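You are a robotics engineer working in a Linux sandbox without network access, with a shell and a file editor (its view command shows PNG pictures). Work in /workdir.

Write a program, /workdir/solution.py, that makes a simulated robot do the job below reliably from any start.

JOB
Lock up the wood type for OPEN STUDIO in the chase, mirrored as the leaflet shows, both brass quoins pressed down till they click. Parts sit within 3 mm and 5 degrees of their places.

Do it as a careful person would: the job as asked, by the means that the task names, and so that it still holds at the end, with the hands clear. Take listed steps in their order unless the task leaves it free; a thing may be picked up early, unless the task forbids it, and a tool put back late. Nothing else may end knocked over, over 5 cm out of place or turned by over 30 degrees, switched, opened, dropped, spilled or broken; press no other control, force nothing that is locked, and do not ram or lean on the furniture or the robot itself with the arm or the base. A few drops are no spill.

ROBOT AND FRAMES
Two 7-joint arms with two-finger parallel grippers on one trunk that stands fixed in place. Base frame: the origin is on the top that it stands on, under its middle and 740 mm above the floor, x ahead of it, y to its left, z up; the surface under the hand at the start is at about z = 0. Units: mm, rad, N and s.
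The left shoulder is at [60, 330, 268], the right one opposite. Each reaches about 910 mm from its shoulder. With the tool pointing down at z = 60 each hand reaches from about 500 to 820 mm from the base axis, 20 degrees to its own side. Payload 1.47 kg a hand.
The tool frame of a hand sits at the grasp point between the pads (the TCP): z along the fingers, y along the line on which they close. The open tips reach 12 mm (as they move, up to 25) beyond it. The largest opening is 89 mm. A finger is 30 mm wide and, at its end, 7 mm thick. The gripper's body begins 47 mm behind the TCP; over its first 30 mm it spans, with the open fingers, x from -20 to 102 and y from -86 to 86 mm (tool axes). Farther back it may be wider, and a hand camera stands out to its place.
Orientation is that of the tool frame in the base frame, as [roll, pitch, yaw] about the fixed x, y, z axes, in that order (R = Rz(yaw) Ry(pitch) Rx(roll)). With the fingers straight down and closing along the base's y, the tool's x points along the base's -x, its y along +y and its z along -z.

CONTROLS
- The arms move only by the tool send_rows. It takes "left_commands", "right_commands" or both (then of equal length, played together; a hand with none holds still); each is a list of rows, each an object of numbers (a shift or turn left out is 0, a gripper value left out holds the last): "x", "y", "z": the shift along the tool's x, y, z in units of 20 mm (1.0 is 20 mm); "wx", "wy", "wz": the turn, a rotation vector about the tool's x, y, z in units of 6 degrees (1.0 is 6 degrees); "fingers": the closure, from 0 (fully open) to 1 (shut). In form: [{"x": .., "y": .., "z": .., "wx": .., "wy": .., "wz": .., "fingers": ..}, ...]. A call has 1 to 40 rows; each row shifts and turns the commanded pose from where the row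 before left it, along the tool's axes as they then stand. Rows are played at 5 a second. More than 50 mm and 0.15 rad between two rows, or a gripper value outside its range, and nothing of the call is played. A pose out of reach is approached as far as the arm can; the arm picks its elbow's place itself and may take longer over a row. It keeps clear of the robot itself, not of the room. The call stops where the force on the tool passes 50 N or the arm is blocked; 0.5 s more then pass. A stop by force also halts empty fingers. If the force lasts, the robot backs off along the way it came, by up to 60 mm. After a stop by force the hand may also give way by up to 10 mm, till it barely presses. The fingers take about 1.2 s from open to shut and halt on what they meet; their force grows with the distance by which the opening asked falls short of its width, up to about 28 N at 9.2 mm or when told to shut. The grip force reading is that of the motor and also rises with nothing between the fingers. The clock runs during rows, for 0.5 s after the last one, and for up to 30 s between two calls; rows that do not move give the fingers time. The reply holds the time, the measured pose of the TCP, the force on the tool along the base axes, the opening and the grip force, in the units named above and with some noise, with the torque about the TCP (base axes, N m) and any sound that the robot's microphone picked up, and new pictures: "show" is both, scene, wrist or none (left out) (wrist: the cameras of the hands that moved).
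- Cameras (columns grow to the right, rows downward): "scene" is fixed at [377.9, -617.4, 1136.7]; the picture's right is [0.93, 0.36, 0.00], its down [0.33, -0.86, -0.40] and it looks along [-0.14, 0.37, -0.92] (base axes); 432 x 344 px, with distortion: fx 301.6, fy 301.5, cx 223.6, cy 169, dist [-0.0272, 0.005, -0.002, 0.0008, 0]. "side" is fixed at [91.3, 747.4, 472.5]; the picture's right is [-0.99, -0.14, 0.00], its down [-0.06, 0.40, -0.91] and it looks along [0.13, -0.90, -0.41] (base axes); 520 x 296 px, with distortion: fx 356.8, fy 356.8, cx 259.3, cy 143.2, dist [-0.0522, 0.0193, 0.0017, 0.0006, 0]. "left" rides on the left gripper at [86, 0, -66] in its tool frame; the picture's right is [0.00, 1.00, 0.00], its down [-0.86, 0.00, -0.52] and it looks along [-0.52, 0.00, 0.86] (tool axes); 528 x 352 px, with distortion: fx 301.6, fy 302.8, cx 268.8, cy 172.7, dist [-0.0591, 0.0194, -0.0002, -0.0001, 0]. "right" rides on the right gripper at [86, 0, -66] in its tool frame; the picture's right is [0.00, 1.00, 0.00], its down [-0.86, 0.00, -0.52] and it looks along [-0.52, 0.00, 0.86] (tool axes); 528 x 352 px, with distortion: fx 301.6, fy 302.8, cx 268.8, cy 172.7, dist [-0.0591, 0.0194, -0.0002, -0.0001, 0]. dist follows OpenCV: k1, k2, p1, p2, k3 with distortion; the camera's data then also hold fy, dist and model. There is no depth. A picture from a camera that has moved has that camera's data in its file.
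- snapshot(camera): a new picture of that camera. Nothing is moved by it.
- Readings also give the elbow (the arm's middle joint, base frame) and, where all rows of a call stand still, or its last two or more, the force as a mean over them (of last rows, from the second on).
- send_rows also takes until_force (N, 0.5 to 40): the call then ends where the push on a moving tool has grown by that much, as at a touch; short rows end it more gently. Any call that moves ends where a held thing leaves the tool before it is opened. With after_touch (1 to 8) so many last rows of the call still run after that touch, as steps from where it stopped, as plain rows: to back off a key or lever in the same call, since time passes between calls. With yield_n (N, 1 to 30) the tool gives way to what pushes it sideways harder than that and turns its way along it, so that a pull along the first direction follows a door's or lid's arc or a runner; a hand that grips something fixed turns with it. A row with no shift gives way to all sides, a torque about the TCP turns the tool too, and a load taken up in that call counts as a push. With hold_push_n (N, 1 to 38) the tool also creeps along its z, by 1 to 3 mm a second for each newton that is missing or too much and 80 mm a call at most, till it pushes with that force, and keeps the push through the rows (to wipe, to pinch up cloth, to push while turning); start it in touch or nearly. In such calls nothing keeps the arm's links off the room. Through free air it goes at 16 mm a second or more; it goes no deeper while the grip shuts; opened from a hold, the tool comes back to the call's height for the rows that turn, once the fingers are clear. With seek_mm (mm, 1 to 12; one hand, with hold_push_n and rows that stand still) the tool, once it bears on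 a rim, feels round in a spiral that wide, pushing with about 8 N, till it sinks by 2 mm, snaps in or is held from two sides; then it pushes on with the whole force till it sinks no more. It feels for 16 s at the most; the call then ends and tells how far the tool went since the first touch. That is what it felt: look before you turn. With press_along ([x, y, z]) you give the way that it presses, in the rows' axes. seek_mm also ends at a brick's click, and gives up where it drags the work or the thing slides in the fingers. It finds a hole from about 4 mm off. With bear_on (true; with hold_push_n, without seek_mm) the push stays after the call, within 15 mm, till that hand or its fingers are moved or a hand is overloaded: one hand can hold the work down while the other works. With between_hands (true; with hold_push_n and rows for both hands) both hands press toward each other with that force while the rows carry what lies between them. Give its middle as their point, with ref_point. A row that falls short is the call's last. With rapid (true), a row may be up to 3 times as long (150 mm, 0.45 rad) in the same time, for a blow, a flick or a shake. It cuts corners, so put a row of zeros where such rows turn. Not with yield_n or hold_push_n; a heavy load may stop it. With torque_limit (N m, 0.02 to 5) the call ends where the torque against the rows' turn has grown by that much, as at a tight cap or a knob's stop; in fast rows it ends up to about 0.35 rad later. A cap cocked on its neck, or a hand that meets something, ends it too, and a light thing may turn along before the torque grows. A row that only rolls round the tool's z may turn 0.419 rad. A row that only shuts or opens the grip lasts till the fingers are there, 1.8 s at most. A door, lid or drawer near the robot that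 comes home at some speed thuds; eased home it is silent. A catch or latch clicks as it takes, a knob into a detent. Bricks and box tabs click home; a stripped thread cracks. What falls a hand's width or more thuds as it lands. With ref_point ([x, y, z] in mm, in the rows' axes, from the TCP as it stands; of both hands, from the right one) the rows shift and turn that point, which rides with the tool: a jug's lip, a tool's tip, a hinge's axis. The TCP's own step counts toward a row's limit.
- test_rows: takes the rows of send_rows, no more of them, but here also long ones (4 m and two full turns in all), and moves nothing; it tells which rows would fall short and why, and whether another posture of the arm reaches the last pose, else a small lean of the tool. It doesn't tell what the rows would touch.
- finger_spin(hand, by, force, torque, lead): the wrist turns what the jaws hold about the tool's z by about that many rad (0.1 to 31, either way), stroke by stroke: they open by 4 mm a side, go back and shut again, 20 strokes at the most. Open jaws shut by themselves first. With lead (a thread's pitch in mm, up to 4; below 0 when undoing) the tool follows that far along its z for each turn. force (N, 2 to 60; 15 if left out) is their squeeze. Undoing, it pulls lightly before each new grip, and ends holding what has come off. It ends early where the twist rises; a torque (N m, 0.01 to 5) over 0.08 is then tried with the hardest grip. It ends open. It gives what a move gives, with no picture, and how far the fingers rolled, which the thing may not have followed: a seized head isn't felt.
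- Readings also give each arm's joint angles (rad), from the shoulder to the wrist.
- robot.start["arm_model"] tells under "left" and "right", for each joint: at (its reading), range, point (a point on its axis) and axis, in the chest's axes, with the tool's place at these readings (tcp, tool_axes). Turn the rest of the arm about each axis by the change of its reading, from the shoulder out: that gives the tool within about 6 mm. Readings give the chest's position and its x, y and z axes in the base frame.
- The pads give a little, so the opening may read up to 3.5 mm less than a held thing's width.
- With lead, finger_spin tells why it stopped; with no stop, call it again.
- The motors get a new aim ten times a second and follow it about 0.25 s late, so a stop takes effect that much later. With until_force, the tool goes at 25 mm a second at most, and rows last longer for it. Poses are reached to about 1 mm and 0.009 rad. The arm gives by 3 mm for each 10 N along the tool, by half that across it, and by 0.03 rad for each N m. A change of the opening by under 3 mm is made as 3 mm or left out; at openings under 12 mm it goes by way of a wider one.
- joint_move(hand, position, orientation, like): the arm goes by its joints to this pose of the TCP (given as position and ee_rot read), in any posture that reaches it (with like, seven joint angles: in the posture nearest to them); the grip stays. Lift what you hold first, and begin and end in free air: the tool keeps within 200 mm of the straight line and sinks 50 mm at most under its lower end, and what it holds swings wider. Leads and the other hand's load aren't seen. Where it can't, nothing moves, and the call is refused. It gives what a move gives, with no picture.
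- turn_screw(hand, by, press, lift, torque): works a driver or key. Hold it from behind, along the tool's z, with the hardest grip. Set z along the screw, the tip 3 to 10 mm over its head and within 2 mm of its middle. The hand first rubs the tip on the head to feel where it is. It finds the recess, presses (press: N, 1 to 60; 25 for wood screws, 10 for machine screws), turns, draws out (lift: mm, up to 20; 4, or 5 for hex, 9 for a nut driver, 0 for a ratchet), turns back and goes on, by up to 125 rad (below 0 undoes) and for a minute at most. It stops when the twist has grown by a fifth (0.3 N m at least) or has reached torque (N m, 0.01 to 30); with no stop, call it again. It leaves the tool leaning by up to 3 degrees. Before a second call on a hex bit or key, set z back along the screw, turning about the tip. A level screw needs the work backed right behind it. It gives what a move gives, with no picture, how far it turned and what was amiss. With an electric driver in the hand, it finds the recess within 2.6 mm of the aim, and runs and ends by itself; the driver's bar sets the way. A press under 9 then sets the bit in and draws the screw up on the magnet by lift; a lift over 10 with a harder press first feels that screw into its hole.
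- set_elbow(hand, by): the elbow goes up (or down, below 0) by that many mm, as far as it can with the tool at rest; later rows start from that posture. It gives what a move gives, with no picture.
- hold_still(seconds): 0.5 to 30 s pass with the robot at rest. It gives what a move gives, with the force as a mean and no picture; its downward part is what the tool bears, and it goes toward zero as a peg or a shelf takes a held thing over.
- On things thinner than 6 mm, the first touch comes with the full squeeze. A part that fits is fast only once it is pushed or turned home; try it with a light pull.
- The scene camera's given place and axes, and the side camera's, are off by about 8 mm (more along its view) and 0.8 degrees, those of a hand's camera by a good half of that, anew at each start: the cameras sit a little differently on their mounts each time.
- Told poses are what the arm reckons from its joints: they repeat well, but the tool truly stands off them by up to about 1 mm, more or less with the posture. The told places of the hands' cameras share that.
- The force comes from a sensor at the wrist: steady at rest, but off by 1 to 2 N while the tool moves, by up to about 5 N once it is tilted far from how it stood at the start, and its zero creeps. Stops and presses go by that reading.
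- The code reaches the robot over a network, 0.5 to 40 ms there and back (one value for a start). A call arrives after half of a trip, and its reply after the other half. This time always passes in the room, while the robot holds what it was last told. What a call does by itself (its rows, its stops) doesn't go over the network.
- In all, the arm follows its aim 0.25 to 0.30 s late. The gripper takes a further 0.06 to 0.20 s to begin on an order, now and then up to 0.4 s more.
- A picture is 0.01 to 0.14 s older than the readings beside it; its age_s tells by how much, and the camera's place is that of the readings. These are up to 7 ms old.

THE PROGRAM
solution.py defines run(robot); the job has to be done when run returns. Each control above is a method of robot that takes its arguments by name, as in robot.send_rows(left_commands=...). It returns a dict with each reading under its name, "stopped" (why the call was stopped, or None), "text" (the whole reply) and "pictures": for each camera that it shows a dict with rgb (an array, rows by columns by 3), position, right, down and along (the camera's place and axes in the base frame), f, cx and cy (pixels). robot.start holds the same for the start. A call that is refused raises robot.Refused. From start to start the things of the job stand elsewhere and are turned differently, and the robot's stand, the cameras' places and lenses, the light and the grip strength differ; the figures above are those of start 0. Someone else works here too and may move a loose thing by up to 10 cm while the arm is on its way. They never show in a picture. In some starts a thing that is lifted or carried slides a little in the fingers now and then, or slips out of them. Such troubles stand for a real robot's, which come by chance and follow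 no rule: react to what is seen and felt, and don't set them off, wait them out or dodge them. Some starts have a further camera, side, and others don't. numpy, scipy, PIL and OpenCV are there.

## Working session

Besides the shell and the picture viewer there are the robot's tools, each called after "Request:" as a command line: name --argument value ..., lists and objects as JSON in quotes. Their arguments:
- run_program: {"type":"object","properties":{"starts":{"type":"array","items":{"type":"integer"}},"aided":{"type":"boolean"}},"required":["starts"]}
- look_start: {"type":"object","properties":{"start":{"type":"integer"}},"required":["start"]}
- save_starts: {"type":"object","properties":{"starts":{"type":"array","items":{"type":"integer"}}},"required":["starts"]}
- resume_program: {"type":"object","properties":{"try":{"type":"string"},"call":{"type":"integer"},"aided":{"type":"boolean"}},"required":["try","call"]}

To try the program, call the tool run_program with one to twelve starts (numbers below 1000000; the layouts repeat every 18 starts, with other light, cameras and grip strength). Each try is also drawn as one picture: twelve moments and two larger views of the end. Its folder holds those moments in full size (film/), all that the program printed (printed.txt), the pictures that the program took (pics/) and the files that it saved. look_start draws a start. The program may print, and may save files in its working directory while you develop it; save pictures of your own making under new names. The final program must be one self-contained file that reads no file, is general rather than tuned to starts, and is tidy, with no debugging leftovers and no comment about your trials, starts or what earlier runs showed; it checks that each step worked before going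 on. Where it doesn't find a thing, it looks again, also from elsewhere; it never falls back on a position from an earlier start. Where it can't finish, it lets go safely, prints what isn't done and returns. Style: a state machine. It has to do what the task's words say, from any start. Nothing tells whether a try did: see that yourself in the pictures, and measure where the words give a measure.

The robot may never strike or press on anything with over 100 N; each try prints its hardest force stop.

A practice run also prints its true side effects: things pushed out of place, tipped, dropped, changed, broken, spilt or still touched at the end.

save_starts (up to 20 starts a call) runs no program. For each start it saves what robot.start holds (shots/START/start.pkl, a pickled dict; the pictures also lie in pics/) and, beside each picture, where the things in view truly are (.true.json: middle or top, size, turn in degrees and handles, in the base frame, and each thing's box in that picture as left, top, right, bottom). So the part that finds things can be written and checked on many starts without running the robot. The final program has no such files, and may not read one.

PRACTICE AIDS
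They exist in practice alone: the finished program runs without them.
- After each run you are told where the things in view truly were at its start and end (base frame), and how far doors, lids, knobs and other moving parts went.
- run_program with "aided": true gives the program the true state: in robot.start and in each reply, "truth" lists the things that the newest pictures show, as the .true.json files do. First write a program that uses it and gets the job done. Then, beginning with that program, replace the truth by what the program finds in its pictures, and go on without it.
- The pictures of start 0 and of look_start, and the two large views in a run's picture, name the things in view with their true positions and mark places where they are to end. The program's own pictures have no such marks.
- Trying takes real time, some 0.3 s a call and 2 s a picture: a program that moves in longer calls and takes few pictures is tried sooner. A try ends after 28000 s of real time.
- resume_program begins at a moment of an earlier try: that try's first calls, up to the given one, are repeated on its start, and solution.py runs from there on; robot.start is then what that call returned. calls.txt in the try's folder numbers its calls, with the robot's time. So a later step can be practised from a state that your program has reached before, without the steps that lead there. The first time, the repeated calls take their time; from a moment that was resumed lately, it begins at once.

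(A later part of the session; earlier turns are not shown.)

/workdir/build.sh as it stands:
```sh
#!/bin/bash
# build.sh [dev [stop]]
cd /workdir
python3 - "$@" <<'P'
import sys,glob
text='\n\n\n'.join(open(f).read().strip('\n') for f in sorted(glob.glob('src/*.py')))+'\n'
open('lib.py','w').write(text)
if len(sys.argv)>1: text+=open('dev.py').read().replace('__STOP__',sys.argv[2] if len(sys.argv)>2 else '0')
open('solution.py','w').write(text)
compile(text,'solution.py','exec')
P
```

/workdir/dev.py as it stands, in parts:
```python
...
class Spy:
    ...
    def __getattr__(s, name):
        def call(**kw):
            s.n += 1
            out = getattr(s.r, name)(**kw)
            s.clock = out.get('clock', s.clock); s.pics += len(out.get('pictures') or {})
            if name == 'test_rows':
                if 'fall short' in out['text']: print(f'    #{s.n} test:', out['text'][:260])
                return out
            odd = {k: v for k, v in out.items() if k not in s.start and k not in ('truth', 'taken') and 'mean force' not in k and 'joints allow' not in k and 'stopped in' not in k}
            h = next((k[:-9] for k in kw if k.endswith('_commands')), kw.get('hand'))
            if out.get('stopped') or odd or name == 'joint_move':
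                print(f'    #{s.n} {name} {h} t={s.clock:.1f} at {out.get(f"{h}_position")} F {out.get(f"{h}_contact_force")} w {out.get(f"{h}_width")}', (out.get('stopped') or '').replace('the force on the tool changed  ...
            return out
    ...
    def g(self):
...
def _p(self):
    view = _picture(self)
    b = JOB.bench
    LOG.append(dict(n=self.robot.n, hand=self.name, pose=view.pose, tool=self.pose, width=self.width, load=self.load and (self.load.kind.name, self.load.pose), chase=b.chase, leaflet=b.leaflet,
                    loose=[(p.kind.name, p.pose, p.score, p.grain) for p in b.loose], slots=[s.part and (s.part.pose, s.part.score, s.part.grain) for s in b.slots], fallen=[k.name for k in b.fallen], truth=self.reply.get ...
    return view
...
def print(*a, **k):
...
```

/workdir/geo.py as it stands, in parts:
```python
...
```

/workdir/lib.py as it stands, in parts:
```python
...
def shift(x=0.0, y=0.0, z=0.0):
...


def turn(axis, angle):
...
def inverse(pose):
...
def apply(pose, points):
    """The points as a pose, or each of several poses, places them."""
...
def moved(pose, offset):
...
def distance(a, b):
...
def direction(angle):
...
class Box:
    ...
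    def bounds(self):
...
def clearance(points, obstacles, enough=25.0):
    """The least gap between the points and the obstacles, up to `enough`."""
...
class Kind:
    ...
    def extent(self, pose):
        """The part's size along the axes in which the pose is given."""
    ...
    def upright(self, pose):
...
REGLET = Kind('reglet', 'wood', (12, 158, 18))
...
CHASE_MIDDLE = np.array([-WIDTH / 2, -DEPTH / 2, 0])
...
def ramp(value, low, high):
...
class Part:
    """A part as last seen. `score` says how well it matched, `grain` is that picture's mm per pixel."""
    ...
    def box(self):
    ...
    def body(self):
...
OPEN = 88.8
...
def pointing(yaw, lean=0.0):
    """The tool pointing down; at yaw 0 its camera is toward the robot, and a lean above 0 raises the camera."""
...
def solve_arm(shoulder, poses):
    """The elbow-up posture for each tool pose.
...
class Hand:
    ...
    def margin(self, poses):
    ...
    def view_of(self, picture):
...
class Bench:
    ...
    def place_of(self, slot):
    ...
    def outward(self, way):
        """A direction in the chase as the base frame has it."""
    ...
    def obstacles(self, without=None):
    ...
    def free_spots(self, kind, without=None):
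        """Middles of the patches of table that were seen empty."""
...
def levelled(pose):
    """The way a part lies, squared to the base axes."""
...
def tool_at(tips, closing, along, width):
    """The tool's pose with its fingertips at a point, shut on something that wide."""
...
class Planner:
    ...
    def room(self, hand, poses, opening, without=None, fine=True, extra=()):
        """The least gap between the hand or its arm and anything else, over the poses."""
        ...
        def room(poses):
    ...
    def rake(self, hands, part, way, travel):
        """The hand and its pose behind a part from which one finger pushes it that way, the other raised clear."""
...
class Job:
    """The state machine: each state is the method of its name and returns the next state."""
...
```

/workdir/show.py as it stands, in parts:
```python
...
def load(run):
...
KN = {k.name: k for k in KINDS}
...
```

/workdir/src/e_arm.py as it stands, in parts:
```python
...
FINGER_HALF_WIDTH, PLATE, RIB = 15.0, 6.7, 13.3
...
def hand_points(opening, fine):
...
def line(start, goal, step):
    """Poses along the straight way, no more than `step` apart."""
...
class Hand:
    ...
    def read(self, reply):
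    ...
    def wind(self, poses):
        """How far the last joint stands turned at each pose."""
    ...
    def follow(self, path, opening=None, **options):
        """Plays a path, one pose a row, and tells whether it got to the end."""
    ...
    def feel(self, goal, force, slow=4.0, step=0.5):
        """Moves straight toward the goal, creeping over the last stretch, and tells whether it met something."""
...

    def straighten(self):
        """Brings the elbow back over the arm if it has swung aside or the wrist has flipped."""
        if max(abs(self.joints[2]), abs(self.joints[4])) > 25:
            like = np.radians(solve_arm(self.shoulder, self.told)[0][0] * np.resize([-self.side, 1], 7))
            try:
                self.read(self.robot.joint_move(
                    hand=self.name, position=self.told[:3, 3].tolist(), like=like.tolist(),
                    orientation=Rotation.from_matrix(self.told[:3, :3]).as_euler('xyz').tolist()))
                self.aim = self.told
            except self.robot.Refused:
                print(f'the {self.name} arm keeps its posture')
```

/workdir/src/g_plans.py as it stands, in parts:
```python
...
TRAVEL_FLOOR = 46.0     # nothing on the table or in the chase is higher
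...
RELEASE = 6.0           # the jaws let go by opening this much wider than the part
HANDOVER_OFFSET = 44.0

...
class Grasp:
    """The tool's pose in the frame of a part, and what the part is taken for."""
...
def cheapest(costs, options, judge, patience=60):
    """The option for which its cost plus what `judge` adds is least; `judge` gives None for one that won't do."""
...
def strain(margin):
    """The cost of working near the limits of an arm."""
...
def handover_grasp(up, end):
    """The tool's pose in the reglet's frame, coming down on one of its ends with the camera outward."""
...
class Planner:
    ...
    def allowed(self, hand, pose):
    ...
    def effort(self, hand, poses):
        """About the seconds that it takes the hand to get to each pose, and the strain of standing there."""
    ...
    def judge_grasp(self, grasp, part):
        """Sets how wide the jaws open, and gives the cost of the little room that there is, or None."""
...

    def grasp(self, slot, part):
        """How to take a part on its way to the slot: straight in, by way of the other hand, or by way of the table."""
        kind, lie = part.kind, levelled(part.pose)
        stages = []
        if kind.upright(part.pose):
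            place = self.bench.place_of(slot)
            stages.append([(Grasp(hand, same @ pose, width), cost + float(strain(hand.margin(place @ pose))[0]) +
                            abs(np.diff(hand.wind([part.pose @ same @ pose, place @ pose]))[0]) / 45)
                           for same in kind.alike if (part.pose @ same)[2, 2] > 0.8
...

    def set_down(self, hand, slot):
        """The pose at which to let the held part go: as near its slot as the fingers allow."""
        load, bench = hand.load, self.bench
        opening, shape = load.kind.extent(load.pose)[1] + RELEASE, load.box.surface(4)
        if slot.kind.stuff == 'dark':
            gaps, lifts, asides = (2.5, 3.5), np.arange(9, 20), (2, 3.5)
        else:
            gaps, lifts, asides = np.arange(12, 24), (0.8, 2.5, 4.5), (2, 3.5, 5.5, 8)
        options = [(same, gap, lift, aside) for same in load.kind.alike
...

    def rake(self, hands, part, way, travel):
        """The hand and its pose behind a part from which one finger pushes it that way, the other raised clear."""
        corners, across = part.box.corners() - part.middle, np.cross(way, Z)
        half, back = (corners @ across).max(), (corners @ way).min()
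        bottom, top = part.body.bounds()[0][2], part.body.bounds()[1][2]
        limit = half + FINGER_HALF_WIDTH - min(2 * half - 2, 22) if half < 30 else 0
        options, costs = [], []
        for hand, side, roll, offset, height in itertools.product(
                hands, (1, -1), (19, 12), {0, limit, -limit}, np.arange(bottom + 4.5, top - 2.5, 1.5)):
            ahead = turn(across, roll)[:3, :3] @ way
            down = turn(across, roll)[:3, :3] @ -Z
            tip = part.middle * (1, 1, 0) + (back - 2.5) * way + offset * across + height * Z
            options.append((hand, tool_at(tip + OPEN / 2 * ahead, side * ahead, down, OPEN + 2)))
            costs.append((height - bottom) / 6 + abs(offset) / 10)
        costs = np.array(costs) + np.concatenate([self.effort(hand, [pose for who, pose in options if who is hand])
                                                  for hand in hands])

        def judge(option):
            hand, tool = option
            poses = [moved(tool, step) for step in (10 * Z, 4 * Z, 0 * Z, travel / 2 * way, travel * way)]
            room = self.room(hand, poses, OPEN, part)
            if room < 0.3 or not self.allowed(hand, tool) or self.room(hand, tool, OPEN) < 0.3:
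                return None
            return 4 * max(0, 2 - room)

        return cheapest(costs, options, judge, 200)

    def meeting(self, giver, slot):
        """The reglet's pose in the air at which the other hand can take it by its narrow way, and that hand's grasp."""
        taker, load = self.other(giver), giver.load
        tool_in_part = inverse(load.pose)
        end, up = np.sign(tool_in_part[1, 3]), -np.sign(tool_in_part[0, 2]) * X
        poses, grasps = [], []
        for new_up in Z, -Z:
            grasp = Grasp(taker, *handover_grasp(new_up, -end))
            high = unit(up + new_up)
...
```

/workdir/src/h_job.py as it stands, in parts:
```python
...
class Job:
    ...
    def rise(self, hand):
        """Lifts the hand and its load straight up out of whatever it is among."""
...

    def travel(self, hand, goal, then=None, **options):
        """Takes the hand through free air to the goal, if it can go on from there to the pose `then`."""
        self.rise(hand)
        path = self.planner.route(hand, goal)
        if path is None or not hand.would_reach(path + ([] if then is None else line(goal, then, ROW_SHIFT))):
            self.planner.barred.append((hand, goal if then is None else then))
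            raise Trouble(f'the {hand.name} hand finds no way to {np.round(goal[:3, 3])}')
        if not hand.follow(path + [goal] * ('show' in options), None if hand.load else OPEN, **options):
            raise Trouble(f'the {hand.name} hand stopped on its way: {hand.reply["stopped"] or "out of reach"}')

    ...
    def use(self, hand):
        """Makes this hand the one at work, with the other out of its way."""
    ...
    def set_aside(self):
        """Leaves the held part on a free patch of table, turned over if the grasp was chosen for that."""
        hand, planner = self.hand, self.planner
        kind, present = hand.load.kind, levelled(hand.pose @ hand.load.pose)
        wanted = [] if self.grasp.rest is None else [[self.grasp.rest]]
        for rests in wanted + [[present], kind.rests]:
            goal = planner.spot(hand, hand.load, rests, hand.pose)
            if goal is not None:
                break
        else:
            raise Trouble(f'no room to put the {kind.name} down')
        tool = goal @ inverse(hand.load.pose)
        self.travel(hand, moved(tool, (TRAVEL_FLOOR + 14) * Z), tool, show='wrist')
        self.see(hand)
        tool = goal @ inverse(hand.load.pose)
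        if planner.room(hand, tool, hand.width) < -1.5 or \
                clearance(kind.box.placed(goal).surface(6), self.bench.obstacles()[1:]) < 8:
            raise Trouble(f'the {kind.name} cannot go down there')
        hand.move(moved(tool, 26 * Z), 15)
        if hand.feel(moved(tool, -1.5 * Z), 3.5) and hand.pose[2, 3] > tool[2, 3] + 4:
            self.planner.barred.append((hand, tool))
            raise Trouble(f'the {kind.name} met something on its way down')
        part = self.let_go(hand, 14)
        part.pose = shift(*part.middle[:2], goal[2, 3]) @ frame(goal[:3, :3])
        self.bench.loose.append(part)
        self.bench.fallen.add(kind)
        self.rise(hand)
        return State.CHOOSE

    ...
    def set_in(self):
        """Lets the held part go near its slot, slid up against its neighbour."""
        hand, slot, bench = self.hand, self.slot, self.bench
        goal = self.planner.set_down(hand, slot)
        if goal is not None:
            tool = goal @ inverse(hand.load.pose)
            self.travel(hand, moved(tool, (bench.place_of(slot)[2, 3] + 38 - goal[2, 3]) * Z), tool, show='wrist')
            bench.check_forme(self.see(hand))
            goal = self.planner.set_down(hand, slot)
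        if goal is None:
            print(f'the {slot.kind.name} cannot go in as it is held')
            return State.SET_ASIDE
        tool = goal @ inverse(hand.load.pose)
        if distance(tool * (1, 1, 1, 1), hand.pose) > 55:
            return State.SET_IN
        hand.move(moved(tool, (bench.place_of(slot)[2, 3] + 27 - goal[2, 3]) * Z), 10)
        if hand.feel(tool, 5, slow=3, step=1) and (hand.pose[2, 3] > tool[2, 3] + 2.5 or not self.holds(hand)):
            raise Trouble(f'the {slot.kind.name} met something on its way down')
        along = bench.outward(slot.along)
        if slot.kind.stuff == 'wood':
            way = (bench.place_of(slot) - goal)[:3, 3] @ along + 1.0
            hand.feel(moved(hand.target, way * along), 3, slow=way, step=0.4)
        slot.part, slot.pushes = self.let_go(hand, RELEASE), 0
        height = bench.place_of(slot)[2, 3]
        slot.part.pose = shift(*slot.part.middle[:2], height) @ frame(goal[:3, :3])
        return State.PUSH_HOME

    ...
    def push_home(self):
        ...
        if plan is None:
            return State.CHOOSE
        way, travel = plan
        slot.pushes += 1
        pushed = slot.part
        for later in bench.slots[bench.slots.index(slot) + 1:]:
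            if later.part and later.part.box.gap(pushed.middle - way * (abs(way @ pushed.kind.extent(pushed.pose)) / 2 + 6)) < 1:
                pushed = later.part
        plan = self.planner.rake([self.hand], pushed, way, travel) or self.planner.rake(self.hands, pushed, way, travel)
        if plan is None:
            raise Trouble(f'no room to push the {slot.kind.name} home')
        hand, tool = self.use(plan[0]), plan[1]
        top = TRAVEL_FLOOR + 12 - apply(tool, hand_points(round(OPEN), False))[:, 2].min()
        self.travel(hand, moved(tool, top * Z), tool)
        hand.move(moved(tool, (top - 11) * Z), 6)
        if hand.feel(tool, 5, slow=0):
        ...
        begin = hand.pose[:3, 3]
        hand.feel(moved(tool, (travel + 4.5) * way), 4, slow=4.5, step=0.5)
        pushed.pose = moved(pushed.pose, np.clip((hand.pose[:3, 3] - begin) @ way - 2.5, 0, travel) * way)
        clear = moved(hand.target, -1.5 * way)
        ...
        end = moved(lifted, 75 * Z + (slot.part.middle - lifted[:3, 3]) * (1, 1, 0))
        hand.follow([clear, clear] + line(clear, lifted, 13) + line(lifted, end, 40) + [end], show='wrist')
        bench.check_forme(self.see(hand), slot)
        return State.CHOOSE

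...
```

```bash
cd /workdir && sed -n '8,75p' runs/009_start0/out.txt | cut -c1-220
```

```text
#21 t=36 APPROACH star [right]
  star at [387.6  35.7  11.5] up [-0.  0.  1.] score 0.90 right w50.0 o66.0 lean 0 rest False q [ 21.  13.  28. 120.  -8.  49. -64.] -> PICK
#23 t=42 PICK star [right]
#27 t=49 SET_IN star [right]
  in hand star moved [-0.9  0.   1.1] turned [-0.1  1.5  0.1] score 0.88 w 50.0
#33 t=58 PUSH_HOME star [right]
  forme star(0.3,0.3,0.2|0.83) off [-0.6 -0.4 -0. ]
#42 t=77 APPROACH O [left]
  O at [ 113.  -471.8   11.5] up [0. 0. 1.] score 0.89 right w30.0 o46.0 lean 22 rest True q [-52. -44.  -1. 168. -11.  75. -23.] -> PICK
#46 t=86 PICK O [right]
#50 t=93 SET_ASIDE O [right]
  in hand O moved [-0.9  0.   0.2] turned [ 0.2 -1.   0.3] score 0.58 w 30.0
    #54 send_rows right t=100.3 at [360.6, -388.3, 32.1] F [0.2, 0.1, 0.8] w 30.0 stopped in row 12 (right hand): TOUCH 
#56 t=103 APPROACH O [right]
  O at [ 350.5 -390.1   11.5] up [ 0. -0.  1.] score 0.91 right w50.0 o66.0 lean 0 rest False q [-35. -29.  25. 159.  16.  48.  56.] -> PICK
#58 t=107 PICK O [right]
#62 t=114 SET_IN O [right]
  in hand O moved [-0.4  0.   0.9] turned [0.  0.1 0.2] score 0.75 w 50.0
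#68 t=124 PUSH_HOME O [right]
  forme star(0.2,0.2,0.1|0.76) O(-1.2,-1.3,0.6|0.86) off [-0.3 -0.5 -0. ]
#77 t=144 SEARCH P [left]
  loose short bar(486,69):0.83 D(314,38):0.88 N(350,112):0.89 O(483,208):0.88 U(172,-649):0.90 short quoin(378,-606):0.90 long bar(278,-486):0.81 E(203,-476):0.86 I(447,-448):0.89 S(214,-227):0.85 T(157,-57):0.90 long qu
#79 t=147 APPROACH P [left]
  P at [94.2 72.4 11.5] up [0. 0. 1.] score 0.86 left w27.0 o43.0 lean 22 rest True q [-12. -43. -50. 158. -50.  78. -32.] -> PICK
#81 t=150 PICK P [left]
#85 t=157 SET_ASIDE P [left]
  in hand P moved [-0.4 -0.3  0.9] turned [ 0.1 -0.6  0.3] score 0.75 w 27.2
    #89 send_rows left t=164.1 at [151.1, 32.0, 32.1] F [-0.1, 0.2, 1.2] w 27.2 stopped in row 14 (left hand): TOUCH 
#91 t=167 APPROACH P [left]
  P at [141.9  29.3  11.5] up [0. 0. 1.] score 0.87 left w27.0 o43.0 lean 22 rest True q [ -0. -31. -57. 149. -48.  71. -35.] -> PICK
#93 t=168 PICK P [left]
#97 t=176 SET_ASIDE P [left]
  in hand P moved [-0.5 -0.3  1. ] turned [-0.  -1.2  0.6] score 0.75 w 26.8
    #101 send_rows left t=182.3 at [149.9, 31.7, 32.3] F [-0.8, -0.1, 1.1] w 26.8 stopped in row 14 (left hand): TOUCH 
#103 t=185 APPROACH P [left]
  P at [140.9  29.4  11.5] up [0. 0. 1.] score 0.87 left w27.0 o43.0 lean 22 rest True q [  66.   28. -127.  153.    1.   51.  -76.] -> PICK
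#105 t=187 PICK P [left]
#109 t=194 SET_ASIDE P [left]
  in hand P moved [-0.6 -0.3  0.6] turned [-0.1 -1.2  0.5] score 0.76 w 26.8
    #113 send_rows left t=200.1 at [149.7, 32.0, 32.5] F [-0.6, 0.1, 1.0] w 26.8 stopped in row 13 (left hand): TOUCH 
#115 t=203 APPROACH P [left]
  P at [140.9  29.9  11.5] up [0. 0. 1.] score 0.86 left w27.0 o43.0 lean 22 rest True q [  67.   28. -127.  153.    0.   51.  -75.] -> PICK
#117 t=205 PICK P [left]
#121 t=212 SET_ASIDE P [left]
  in hand P moved [-0.9 -0.3  1.1] turned [ 0.1 -1.6  0.7] score 0.76 w 26.8
    #125 send_rows left t=217.4 at [149.6, 31.4, 32.4] F [0.0, 0.0, 1.0] w 26.8 stopped in row 12 (left hand): TOUCH 
#127 t=220 APPROACH P [left]
  P at [139.7  30.2  11.5] up [0. 0. 1.] score 0.87 left w27.0 o43.0 lean 22 rest True q [  66.   29. -127.  153.    2.   51.  -77.] -> PICK
#129 t=222 PICK P [left]
#133 t=229 SET_ASIDE P [left]
  in hand P moved [-0.8 -0.2  0.6] turned [-0.1 -1.1  0.4] score 0.76 w 26.8
    #137 send_rows left t=234.3 at [150.0, 32.0, 32.0] F [-0.2, -0.1, 0.5] w 26.8 stopped in row 12 (left hand): TOUCH 
#139 t=237 APPROACH P [left]
  P at [141.4  30.1  11.5] up [0. 0. 1.] score 0.87 left w27.0 o43.0 lean 22 rest True q [  66.   28. -127.  153.    1.   51.  -76.] -> PICK
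#141 t=239 PICK P [left]
#145 t=246 SET_ASIDE P [left]
  in hand P moved [-1.2 -0.2  0.7] turned [-0.  -1.   0.5] score 0.75 w 26.8
    #149 send_rows left t=251.8 at [150.7, 32.1, 31.8] F [-0.5, 0.4, 0.8] w 26.8 stopped in row 12 (left hand): TOUCH 
#151 t=255 APPROACH P [left]
  P at [141.   30.1  11.5] up [0. 0. 1.] score 0.87 left w27.0 o43.0 lean 22 rest True q [  67.   28. -127.  153.    1.   51.  -76.] -> PICK
#153 t=256 PICK P [left]
#157 t=263 SET_ASIDE P [left]
  in hand P moved [-0.5 -0.2  0.5] turned [-0.  -0.7  0.5] score 0.76 w 26.8
    #161 send_rows left t=269.1 at [149.8, 32.3, 31.7] F [-0.5, 0.2, 0.4] w 26.8 stopped in row 12 (left hand): TOUCH 
#163 t=272 APPROACH P [left]
  P at [140.7  30.2  11.5] up [0. 0. 1.] score 0.87 left w27.0 o43.0 lean 22 rest True q [  66.   29. -126.  153.    2.   51.  -76.] -> PICK
#165 t=273 PICK P [left]
#169 t=281 SET_ASIDE P [left]
```

```bash
cd /workdir && cat > off.py <<'E'
"""offline: rebuild a Job from a log entry"""
from show import *
import lib
np.set_printoptions(precision=1, suppress=True, linewidth=200)
class Fake:
    def __init__(s, n): s.start = pickle.load(open(f'shots/{n % 18}/start.pkl', 'rb'))
    class Refused(Exception): pass
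def job_at(run, i):
    d, log, pics = load(run)
    if isinstance(i, str): i = next(k for k, e in enumerate(log) if e['n'] >= int(i[1:]))
    e = log[i]; j = Job(Fake(int(d.split('start')[1]))); b = j.bench
    b.chase, b.leaflet = e['chase'], e['leaflet']; b.seen[:] = e.get('seen', True)
    b.loose = [Part(KN[n], p, s, g) for n, p, s, g in e['loose']]
    b.fallen = {KN[n] for n in e['fallen']}
    for s, x in zip(b.slots, e['slots']): s.part = x and Part(s.kind, *x)
    for h in j.hands:
        if h.name == e['hand']:
            h.told = h.aim = e['tool']; h.width = e['width']; j.hand = h
            h.load = e['load'] and Part(KN[e['load'][0]], e.get('measured', e['load'][1]))
        else:
            h.told = h.aim = shift(*(h.shoulder * (1, 1, 0) + 330 * direction(65 * h.side) + 230 * Z)) @ pointing(65 * h.side + 180); h.parked = True
        h.joints = solve_arm(h.shoulder, h.told)[0][0]
    j.calibrated = True
    return j, e, view_of(e, pics[i])
E
cat > t13.py <<'E'
from off import *
j,e,v=job_at(9,'n42'); b=j.bench; pl=j.planner
slot=b.slots[0]; part=slot.part
way=b.outward(Y)
for h in j.hands:
    r=pl.rake([h],part,way,1)
    print(h.name, r and (r[1][:3,3], solve_arm(h.shoulder,r[1])[0]))
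    across=np.cross(way,Z)
    for side in (1,-1):
      for roll in (19,12):
        ahead = turn(across, roll)[:3, :3] @ way; down = turn(across, roll)[:3, :3] @ -Z
        tip = part.middle*(1,1,0)-27.5*way+28*Z+6*across*-1
        t=tool_at(tip+OPEN/2*ahead,side*ahead,down,OPEN+2)
        print(side,roll,solve_arm(h.shoulder,t)[0],h.margin(t),round(pl.room(h,t,OPEN,part),1))
E
python3 t13.py
```

```text
left (array([ 431.1, -251.7,   57.5]), array([[-60.2,  50.3,   0. ,  72.8,  13.3,  51.6,  22.3]]))
1 19 [[ -61.8   48.4    0.    78.2   23.2   46.5 -166.6]] [-3.6] 0.8
1 12 [[ -60.2   51.     0.    72.9   13.4   50.8 -157.9]] [5.1] 0.8
-1 19 [[-61.8  48.4   0.   78.2  23.2  46.5  13.4]] [18.9] 0.8
-1 12 [[-60.2  51.    0.   72.9  13.4  50.8  22.1]] [14.5] 0.8
right None
1 19 [[  1.2   0.6   0.  154.8  -5.2   5.5 -82.8]] [-2174.4] 0.8
1 12 [[ 11.1  -0.3  -0.  157.3 -12.   11.4 -67. ]] [-10.6] 0.8
-1 19 [[  1.2   0.6   0.  154.8  -5.2   5.5  97.2]] [-2174.4] 0.8
-1 12 [[ 11.1  -0.3  -0.  157.3 -12.   11.4 113. ]] [-10.6] 0.8
```

```bash
cd /workdir && python3 - <<'E'
p='src/g_plans.py'; s=open(p).read()
a=s.index("    def grasp(self, slot, part):"); b=s.index("    def set_down(")
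s=s[:a]+'''    def useful_grasps(self, slot, part):
        """The grasps, with their costs, that take a part straight to its slot or else turn it toward upright."""
        kind, lie = part.kind, levelled(part.pose)
        if kind.upright(part.pose):
            place = self.bench.place_of(slot)
            return [(Grasp(hand, same @ pose, width), cost + float(strain(hand.margin(place @ pose))[0]) +
                     abs(np.diff(hand.wind([part.pose @ same @ pose, place @ pose]))[0]) / 45)
                    for same in kind.alike if (part.pose @ same)[2, 2] > 0.8
                    for pose, width, cost in grasps_for_slot(slot) for hand in self.hands]
        if kind is REGLET:
            return [(Grasp(hand, *handover_grasp(lie[2, :3], end), to_hand_over=True), 0)
                    for end in (1, -1) for hand in self.hands]
        rests = [lie @ turn(axis, angle) for axis in (Y, X) for angle in (90, -90)]
        rests = [rest for rest in rests if kind.upright(rest)] or rests[:2]
        return [(Grasp(hand, pose, width, rest), cost) for rest in rests
                for pose, width, cost in grasps_for_table(kind, lie, rest) for hand in self.hands]

    def best_grasp(self, options, part, judge):
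        costs = np.array([cost + np.linalg.norm(part.middle - grasp.hand.shoulder) / 100 for grasp, cost in options])
        for hand in self.hands:
            own = [index for index, (grasp, _) in enumerate(options) if grasp.hand is hand]
            if own:
                costs[own] += self.effort(hand, [part.pose @ options[index][0].pose for index in own])
        return cheapest(costs, [grasp for grasp, _ in options], judge, 120)

    def grasp(self, slot, part):
        """How to take a part on its way to the slot; if nothing else will do, in order to move it to a better spot."""
        lie = levelled(part.pose)

        def judge(grasp):
            cost = self.judge_grasp(grasp, part)
            if cost is None or grasp.rest is None:
                return cost
            held = Part(part.kind, inverse(grasp.pose))
            return None if self.spot(grasp.hand, held, [grasp.rest], part.pose @ grasp.pose, slot, part) is None else cost

        return self.best_grasp(self.useful_grasps(slot, part), part, judge) or self.best_grasp(
            [(Grasp(hand, pose, width, lie), cost)
             for pose, width, cost in grasps_for_table(part.kind, lie, lie) for hand in self.hands], part, judge)

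    def spot(self, hand, load, rests, start, slot=None, without=None):
        """The pose on a free patch of table at which to leave a held part, fit for its next step toward the slot."""
        spots = self.bench.free_spots(load.kind, without)
        radius = np.linalg.norm((spots - hand.shoulder)[:, :2], axis=1)
        way = np.linalg.norm(spots - start[:3, 3], axis=1) / 100 + \\
            np.linalg.norm(spots - apply(self.bench.chase, CHASE_MIDDLE), axis=1) / 200 + \\
            6 * (1 - ramp(np.linalg.norm(spots, axis=1), 180, 300)) + 3 * (1 - ramp(radius, 250, 330))
        way[(radius < 250) | (radius > 620)] = np.inf
        nearest = [index for index in np.argsort(way)[:80] if np.isfinite(way[index])]
        if not nearest:
            return None
        lies = [shift(z=load.kind.extent(rest)[2] / 2) @ turn(Z, yaw) @ rest for rest in rests for yaw in range(0, 360, 20)]
        options = np.array([moved(lie, spots[index]) for index in nearest for lie in lies])
        tools = options @ inverse(load.pose)
        joints, _, margin = solve_arm(hand.shoulder, tools)
        margin = np.minimum(margin, hand.margin(shift(z=70) @ tools))
        costs = np.repeat(way[nearest], len(lies)) + 1.5 * strain(margin) + \\
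            np.abs(joints[:, 6] - hand.wind(start)[0]) / 60 + np.abs(joints[:, 4]) / 30
        width = load.kind.extent(load.pose)[1]

        def judge(pose):
            tool, part = pose @ inverse(load.pose), Part(load.kind, pose)
            if not self.allowed(hand, tool) or self.room(hand, tool, width + 14, without) < 0.3:
                return None
            room = clearance(apply(tool, hand_points(round(width + 14), True)), self.bench.obstacles(without)[1:])
            if room < 8 or slot and not self.best_grasp(self.useful_grasps(slot, part), part,
                                                        lambda grasp: self.judge_grasp(grasp, part)):
                return None
            return (25 - room) / 20

        return cheapest(costs, options, judge, 150)

'''+s[b:]
a=s.index("    def rake("); b=s.index("    def meeting(")
s=s[:a]+'''    def rake(self, part, way, travel):
        """A hand, its opening and its pose behind a part, from which it pushes the part that way.

        It pushes with the back of its shut fingers or, where that takes too much room, with one open
        finger, rolled so that the other is raised clear.
        """
        corners, across = part.box.corners() - part.middle, np.cross(way, Z)
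        half, back = (corners @ across).max(), (corners @ way).min()
        bottom, top = part.body.bounds()[0][2], part.body.bounds()[1][2]
        limit = half + FINGER_HALF_WIDTH - min(2 * half - 2, 22) if half < 30 else 0
        options, costs = [], []
        for hand, side, (opening, roll), offset, height in itertools.product(
                self.hands, (1, -1), ((0, 0), (OPEN, 19), (OPEN, 12)), {0, limit, -limit},
                np.arange(bottom + 4.5, top - 3.4, 1.0)):
            ahead, down = apply(turn(across, roll), [way, -Z])
            tip = part.middle * (1, 1, 0) + (back - RAKE_GAP) * way + offset * across + height * Z
            middle = tip + (OPEN / 2 if opening else -PLATE) * ahead
            options.append((hand, opening, tool_at(middle, side * ahead, down, opening + 2)))
            costs.append((height - bottom) / 12 + abs(offset) / 10)
        costs = np.array(costs) + np.concatenate([self.effort(hand, [pose for who, _, pose in options if who is hand])
                                                  for hand in self.hands])

        def judge(option):
            hand, opening, tool = option
            if not self.allowed(hand, tool) or self.room(hand, moved(tool, (RAKE_GAP - 0.8) * way), opening) < 0.3:
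                return None
            poses = [moved(tool, step) for step in (10 * Z, 4 * Z, 0 * Z, travel / 2 * way, (travel + RAKE_GAP) * way)]
            room = self.room(hand, poses, opening, part)
            return None if room < 0.3 else 4 * max(0, 2 - room)

        return cheapest(costs, options, judge, 400)

'''+s[b:]
s=s.replace("HANDOVER_OFFSET = 44.0","RAKE_GAP = 2.5          # a finger that is to push a part comes down this far behind it\nHANDOVER_OFFSET = 44.0")
open(p,'w').write(s)

p='src/h_job.py'; s=open(p).read()
s=s.replace('''        plan = self.planner.rake([self.hand], pushed, way, travel) or self.planner.rake(self.hands, pushed, way, travel)
''','''        plan = self.planner.rake(pushed, way, travel)
''')
s=s.replace('''        hand, tool = self.use(plan[0]), plan[1]
        top = TRAVEL_FLOOR + 12 - apply(tool, hand_points(round(OPEN), False))[:, 2].min()
        self.travel(hand, moved(tool, top * Z), tool)
''','''        hand, opening, tool = plan
        top = TRAVEL_FLOOR + 12 - apply(tool, hand_points(round(opening), False))[:, 2].min()
        self.travel(self.use(hand), moved(tool, top * Z), tool, opening)
''')
s=s.replace('''        hand.feel(moved(tool, (travel + 4.5) * way), 4, slow=4.5, step=0.5)
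        pushed.pose = moved(pushed.pose, np.clip((hand.pose[:3, 3] - begin) @ way - 2.5, 0, travel) * way)''','''        hand.feel(moved(tool, (RAKE_GAP + travel + 5) * way), 4, slow=8, step=0.6)
        pushed.pose = moved(pushed.pose, np.clip((hand.pose[:3, 3] - begin) @ way - RAKE_GAP, 0, travel) * way)''')
s=s.replace('''        hand.follow([clear, clear] + line(clear, lifted, 13) + line(lifted, end, 40) + [end], show='wrist')
''','''        hand.follow([clear, clear] + line(clear, lifted, 13))
        hand.follow(line(lifted, end, 25) + [end] * 3, OPEN, show='wrist')
''')
s=s.replace('''    def travel(self, hand, goal, then=None, **options):
        """Takes the hand through free air to the goal, if it can go on from there to the pose `then`."""
        self.rise(hand)
''','''    def travel(self, hand, goal, then=None, opening=OPEN, **options):
        """Takes the hand through free air to the goal, if it can go on from there to the pose `then`."""
        self.rise(hand)
        hand.lift_elbow()
''')
s=s.replace('''        if not hand.follow(path + [goal] * ('show' in options), None if hand.load else OPEN, **options):''','''        rest = max('show' in options, int(abs(opening - hand.width) / 14) - len(path) if hand.load is None else 0)
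        if not hand.follow(path + [goal] * rest, None if hand.load else opening, **options):''')
s=s.replace("goal = planner.spot(hand, hand.load, rests, hand.pose)","goal = planner.spot(hand, hand.load, rests, hand.pose, slot)")
s=s.replace("for rests in wanted + [[present], kind.rests]:","for slot, rests in itertools.product((self.slot, None), wanted + [[present], kind.rests]):")
s=s.replace("way = (bench.place_of(slot) - goal)[:3, 3] @ along + 1.0","way = (bench.place_of(slot) - goal)[:3, 3] @ along + 3.0")
s=s.replace("if distance(tool * (1, 1, 1, 1), hand.pose) > 55:","if distance(tool, hand.pose) > 55:")
open(p,'w').write(s)

p='src/e_arm.py'; s=open(p).read()
s=s.replace('''    def straighten(self):''','''    def lift_elbow(self):
        """Raises the elbow, with the tool at rest, if it has sunk to one side."""
        sunk = solve_arm(self.shoulder, self.told)[1][0, -1, 2] - self.reply[f'{self.name}_elbow'][2]
        if sunk > 25:
            self.read(self.robot.set_elbow(hand=self.name, by=float(sunk)))
            self.aim = self.told

    def straighten(self):''')
open(p,'w').write(s)
p='dev.py'; s=open(p).read()
s=s.replace("name == 'joint_move':","name in ('joint_move', 'set_elbow'):").replace("[:200], odd or '')","[:200], odd or '', np.degrees(out[f'{h}_joint angles']).round() if name != 'send_rows' else '')")
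s=s.replace("fallen=[k.name for k in b.fallen],","fallen=[k.name for k in b.fallen], seen=b.seen.copy(), joints=self.joints,")
open(p,'w').write(s)
E
./build.sh dev 0; cat > t13.py <<'E'
from off import *
import time
j,e,v=job_at(9,'n42'); b=j.bench; pl=j.planner
part=b.slots[0].part; part.pose=moved(part.pose,(-13,0,0))
t=time.time(); r=pl.rake(part,b.outward(Y),13); print(r[0].name,r[1],r[2][:3,3],time.time()-t)
j,e,v=job_at(9,'n81'); b=j.bench; pl=j.planner
part=[p for p in b.loose if p.kind.name=='P'][0]
t=time.time(); g=pl.grasp(b.slots[2],part); print(g.hand.name,g.width,g.rest is not None,time.time()-t)
t=time.time(); print(pl.spot(g.hand,Part(part.kind,inverse(g.pose)),[g.rest],part.pose@g.pose,b.slots[2],part)[:3,3],time.time()-t)
E
python3 t13.py
```

```text
left 0 [ 370.4 -257.4   60.7] 0.21010637283325195
left 27.0 True 0.17949128150939941
[410.   30.   11.5] 0.1225426197052002
```

Request:
run_program --starts '[0]' --aided true

```text
start 0: the program ran to its end; ended at 432 s after 264 calls; force stops 0; side effects: none; picture: runs/010_start0/film.png
truly, at the start (base frame, mm): star block middle [388.0, 36.0, 12.0], turned -61.0 degrees; letter o block middle [114.0, -471.0, 12.0], turned -114.0 degrees; letter p block middle [94.0, 73.0, 12.0], turned 96.0 degrees; letter e block middle [203.0, -475.0, 12.0], turned 10.0 degrees; letter n block middle [349.0, 113.0, 12.0], turned 5.0 degrees; star block middle [588.0, -457.0, 12.0], turned -83.0 degrees; letter s block middle [215.0, -227.0, 12.0], turned 127.0 degrees; letter t block middle [156.0, -57.0, 12.0], turned -99.0 degrees; letter u block middle [173.0, -648.0, 12.0], turned -59.0 degrees; letter d block middle [314.0, 38.0, 12.0], turned -50.0 degrees; letter i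 block middle [449.0, -446.0, 12.0], turned -60.0 degrees; letter o block middle [483.0, 210.0, 12.0], turned 146.0 degrees; thin reglet middle [178.0, 248.0, 6.0], turned -13.0 degrees; long spacing bar middle [279.0, -486.0, 9.0], turned -82.0 degrees; short spacing bar middle [486.0, 70.0, 9.0], turned 94.0 degrees; short quoin middle [380.0, -603.0, 8.0], turned -53.0 degrees
truly, at the end (base frame, mm): star block middle [418.0, -256.0, 32.0], turned -90.0 degrees; letter o block middle [418.0, -230.0, 32.0], turned -90.0 degrees; letter p block middle [418.0, -201.0, 32.0], turned -90.0 degrees; letter e block middle [418.0, -170.0, 33.0], turned 92.0 degrees; letter n block middle [414.0, -130.0, 32.0], turned -76.0 degrees; star block middle [588.0, -457.0, 12.0], turned -83.0 degrees; letter s block middle [215.0, -227.0, 12.0], turned 127.0 degrees; letter t block middle [156.0, -57.0, 12.0], turned -99.0 degrees; letter u block middle [173.0, -648.0, 12.0], turned -59.0 degrees; letter d block middle [314.0, 38.0, 12.0], turned -50.0 degrees; letter i block middle [449.0, -446.0, 12.0], turned -60.0 degrees; letter o block middle [483.0, 210.0, 12.0], turned 146.0 degrees; thin reglet middle [178.0, 248.0, 6.0], turned -13.0 degrees; long spacing bar middle [279.0, -486.0, 9.0], turned -82.0 degrees; short spacing bar middle [486.0, 70.0, 9.0], turned 94.0 degrees; short quoin middle [380.0, -603.0, 8.0], turned -53.0 degrees
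not done: the N is not in the chase
not done: the star is not in the chase
not done: the reglet is not in the chase
not done: the S is not in the chase
not done: the T is not in the chase
not done: the U is not in the chase
not done: the D is not in the chase
not done: the I is not in the chase
not done: the O is not in the chase
not done: the long bar is not in the chase
not done: the short bar is not in the chase
not done: the long quoin is not in the chase
not done: the short quoin is not in the chase
END calls 264 pics 74 clock 432 wall 277 cpu 40 troubles 0
```

```bash
cd /workdir && grep -n "" runs/010_start0/out.txt | sed -n '8,82p' | cut -d: -f2- | cut -c1-200
```

```text
  loose star(388,36):0.90 short bar(486,69):0.89 D(315,38):0.87 N(350,112):0.89 O(484,208):0.88 U(172,-648):0.90 short quoin(379,-605):0.91 long bar(276,-487):0.87 E(204,-475):0.86 O(110,-472):0.81 S(
#22 t=37 APPROACH star [right]
  star at [387.6  35.6  11.5] up [-0.  0.  1.] score 0.91 right w50.0 o66.0 lean 0 rest False q [ 52.  11.  -3. 120.   1.  49. -72.] -> PICK
#24 t=42 PICK star [right]
#28 t=50 SET_IN star [right]
  in hand star moved [-0.1 -0.   1. ] turned [-0.2  1.4  0.1] score 0.88 w 50.0
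    #33 send_rows right t=58.6 at [407.1, -250.6, 53.2] F [0.0, 1.0, 0.0] w 50.0 stopped in row 13 (right hand): TOUCH  
#34 t=60 PUSH_HOME star [right]
    #40 send_rows right t=67.8 at [387.7, -257.2, 60.0] F [-1.7, 0.3, -0.4] w 0.0 stopped in row 14 (right hand): TOUCH  
  forme star(0.5,0.1,0.1|0.86) off [-1.3 -0.4  0. ]
#42 t=71 APPROACH O [right]
  O at [ 112.6 -472.    11.5] up [0. 0. 1.] score 0.88 right w30.0 o46.0 lean 22 rest True q [-30. -46. -23. 167. -24.  80. -10.] -> PICK
#44 t=75 PICK O [right]
#48 t=82 SET_ASIDE O [right]
  in hand O moved [-0.4  0.1  0.4] turned [-0.4 -0.7 -0.1] score 0.65 w 30.0
#54 t=94 APPROACH O [right]
  O at [ 380.2 -419.7   11.5] up [0. 0. 1.] score 0.90 right w50.0 o66.0 lean 0 rest False q [-11. -18.  -4. 153.  -2.  45.  86.] -> PICK
#56 t=98 PICK O [right]
#60 t=106 SET_IN O [right]
  in hand O moved [-0.2 -0.1  0.3] turned [0.2 0.3 0. ] score 0.75 w 50.0
    #65 send_rows right t=113.9 at [407.0, -228.8, 52.0] F [0.5, 1.0, 0.2] w 50.0 stopped in row 11 (right hand): TOUCH  
#66 t=115 PUSH_HOME O [right]
    #72 send_rows right t=123.1 at [387.5, -222.3, 60.6] F [-1.6, 0.1, 0.3] w 0.0 stopped in row 14 (right hand): TOUCH  
  forme star(0.1,0.2,0.1|0.80) O(0.3,0.3,0.1|0.88) off [-1.   0.3  0. ]
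#74 t=126 APPROACH P [right]
  P at [94.4 73.1 11.5] up [0. 0. 1.] score 0.86 right w27.0 o43.0 lean 22 rest True q [ 43.   2.  31. 132.  24.  56.  54.] -> PICK
#76 t=130 PICK P [right]
#80 t=137 SET_ASIDE P [right]
  in hand P moved [-0.7 -0.1  0.8] turned [-0.  -0.5  0.1] score 0.68 w 27.2
#86 t=148 APPROACH P [right]
  P at [410.8  30.9  11.5] up [-0.  0.  1.] score 0.90 right w50.0 o66.0 lean 0 rest False q [ 19.  14.  28. 118.  -8.  49. -49.] -> PICK
#88 t=151 PICK P [right]
#92 t=159 SET_IN P [right]
  in hand P moved [-0.9 -0.1  0.5] turned [0.1 1.2 0.3] score 0.78 w 50.0
    #97 send_rows right t=171.5 at [406.6, -199.7, 52.9] F [0.5, 1.1, -0.2] w 50.0 stopped in row 13 (right hand): TOUCH  
#98 t=172 PUSH_HOME P [right]
    #104 send_rows right t=180.8 at [387.6, -195.4, 60.8] F [-1.5, 0.2, 0.3] w 0.0 stopped in row 14 (right hand): TOUCH  
  forme star(0.1,0.2,0.1|0.86) O(0.2,-0.0,0.1|0.87) P(0.2,0.2,0.7|0.83) off [-1.2  0.1  0. ]
#106 t=184 APPROACH E [right]
  E at [ 201.8 -474.7   11.5] up [0. 0. 1.] score 0.88 right w25.0 o41.0 lean 22 rest True q [-15. -35. -41. 158. -11.  70.  39.] -> PICK
#108 t=187 PICK E [right]
#112 t=194 SET_ASIDE E [right]
  in hand E moved [-1.4  0.1  0.8] turned [-0.  -1.8 -0.1] score 0.57 w 25.2
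    #116 send_rows right t=201.7 at [360.7, -485.8, 32.6] F [0.0, 0.0, 1.2] w 25.2 stopped in row 14 (right hand): TOUCH  
#118 t=205 APPROACH E [right]
  E at [ 351.2 -480.7   11.5] up [0. 0. 1.] score 0.91 right w50.0 o66.0 lean 0 rest False q [ -5. -21. -23. 153. -11.  47. 100.] -> PICK
#120 t=208 PICK E [right]
#124 t=216 SET_IN E [right]
  in hand E moved [-0.5  0.1  0.3] turned [-0.3  0.4  0.2] score 0.76 w 50.0
    #129 send_rows right t=229.7 at [406.4, -171.1, 52.4] F [0.4, 2.3, -0.1] w 50.0 stopped in row 14 (right hand): TOUCH  
#130 t=231 PUSH_HOME E [right]
    #136 send_rows right t=238.9 at [387.6, -171.0, 60.5] F [-1.5, 0.2, 0.4] w 0.0 stopped in row 13 (right hand): TOUCH  
  forme O(0.7,-0.4,0.2|0.86) P(0.5,-0.4,0.4|0.88) E(0.5,-0.0,0.1|0.84) off [-1.2 -0.2  0. ]
#138 t=242 APPROACH N [right]
  N at [349.5 112.4  11.5] up [0. 0. 1.] score 0.87 right w50.0 o66.0 lean 0 rest False q [  65.   18.   -8.  111.    3.   51. -130.] -> PICK
#140 t=246 PICK N [right]
#144 t=254 SET_IN N [right]
  in hand N moved [0.5 0.  0.7] turned [-0.1  0.1 -0. ] score 0.74 w 50.0
#150 t=266 PUSH_HOME N [right]
    #156 send_rows right t=274.2 at [387.8, -140.0, 60.1] F [-1.6, 0.3, 0.6] w 0.0 stopped in row 13 (right hand): TOUCH  
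  forme P(0.5,-0.6,0.5|0.85) E(0.5,-0.0,0.1|0.84) N(-5.5,0.1,0.0|0.83) off [-1.1 -0.2  0. ]
#158 t=277 PUSH_HOME N [right]
  forme P(0.1,-0.3,0.3|0.81) E(0.5,-0.0,0.1|0.84) off [-0.6 -0.3  0. ]
#165 t=291 SEARCH N [right]
  loose short bar(487,70):0.80 D(314,38):0.87 O(485,209):0.84 U(172,-648):0.90 short quoin(379,-605):0.86 S(214,-228):0.89 T(156,-57):0.91 long quoin(209,58):0.92 I(447,-447):0.84 star(586,-458):0.90 
#167 t=296 SEARCH N [right]
  loose short bar(487,70):0.80 D(314,38):0.87 O(485,209):0.84 U(172,-648):0.90 short quoin(379,-605):0.86 S(214,-228):0.89 T(156,-57):0.91 long quoin(209,58):0.92 I(447,-447):0.84 star(586,-458):0.90 
#169 t=299 SEARCH N [right]
  loose short bar(487,70):0.80 D(314,38):0.87 O(485,209):0.84 U(172,-648):0.90 short quoin(379,-605):0.86 S(214,-228):0.89 T(156,-57):0.91 long quoin(209,58):0.92 I(447,-447):0.84 star(587,-458):0.91 
#171 t=301 SEARCH N [right]
    #174 joint_move right t=305.8 at [198.9, -628.8, 229.0] F [-0.1, 0.5, 0.3] w 88.8   [-63. -28.  -2. 143.  -1.  65. -58.]
  loose short bar(487,70):0.80 D(314,38):0.87 O(485,209):0.84 U(172,-648):0.90 short quoin(379,-605):0.86 S(214,-228):0.89 T(156,-57):0.91 long quoin(209,58):0.92 I(447,-447):0.84 star(587,-458):0.91 
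#176 t=310 SEARCH N [left]
  loose short bar(487,70):0.80 D(314,38):0.87 O(485,209):0.84 U(172,-648):0.90 short quoin(379,-605):0.86 S(214,-228):0.89 T(156,-57):0.91 long quoin(209,58):0.92 I(447,-447):0.84 star(587,-458):0.91 
#178 t=314 SEARCH N [left]
```

```bash
cd /workdir && python3 show.py 10 n126 n138 n146 n158 n165 n140
```

```text
(no output)
```

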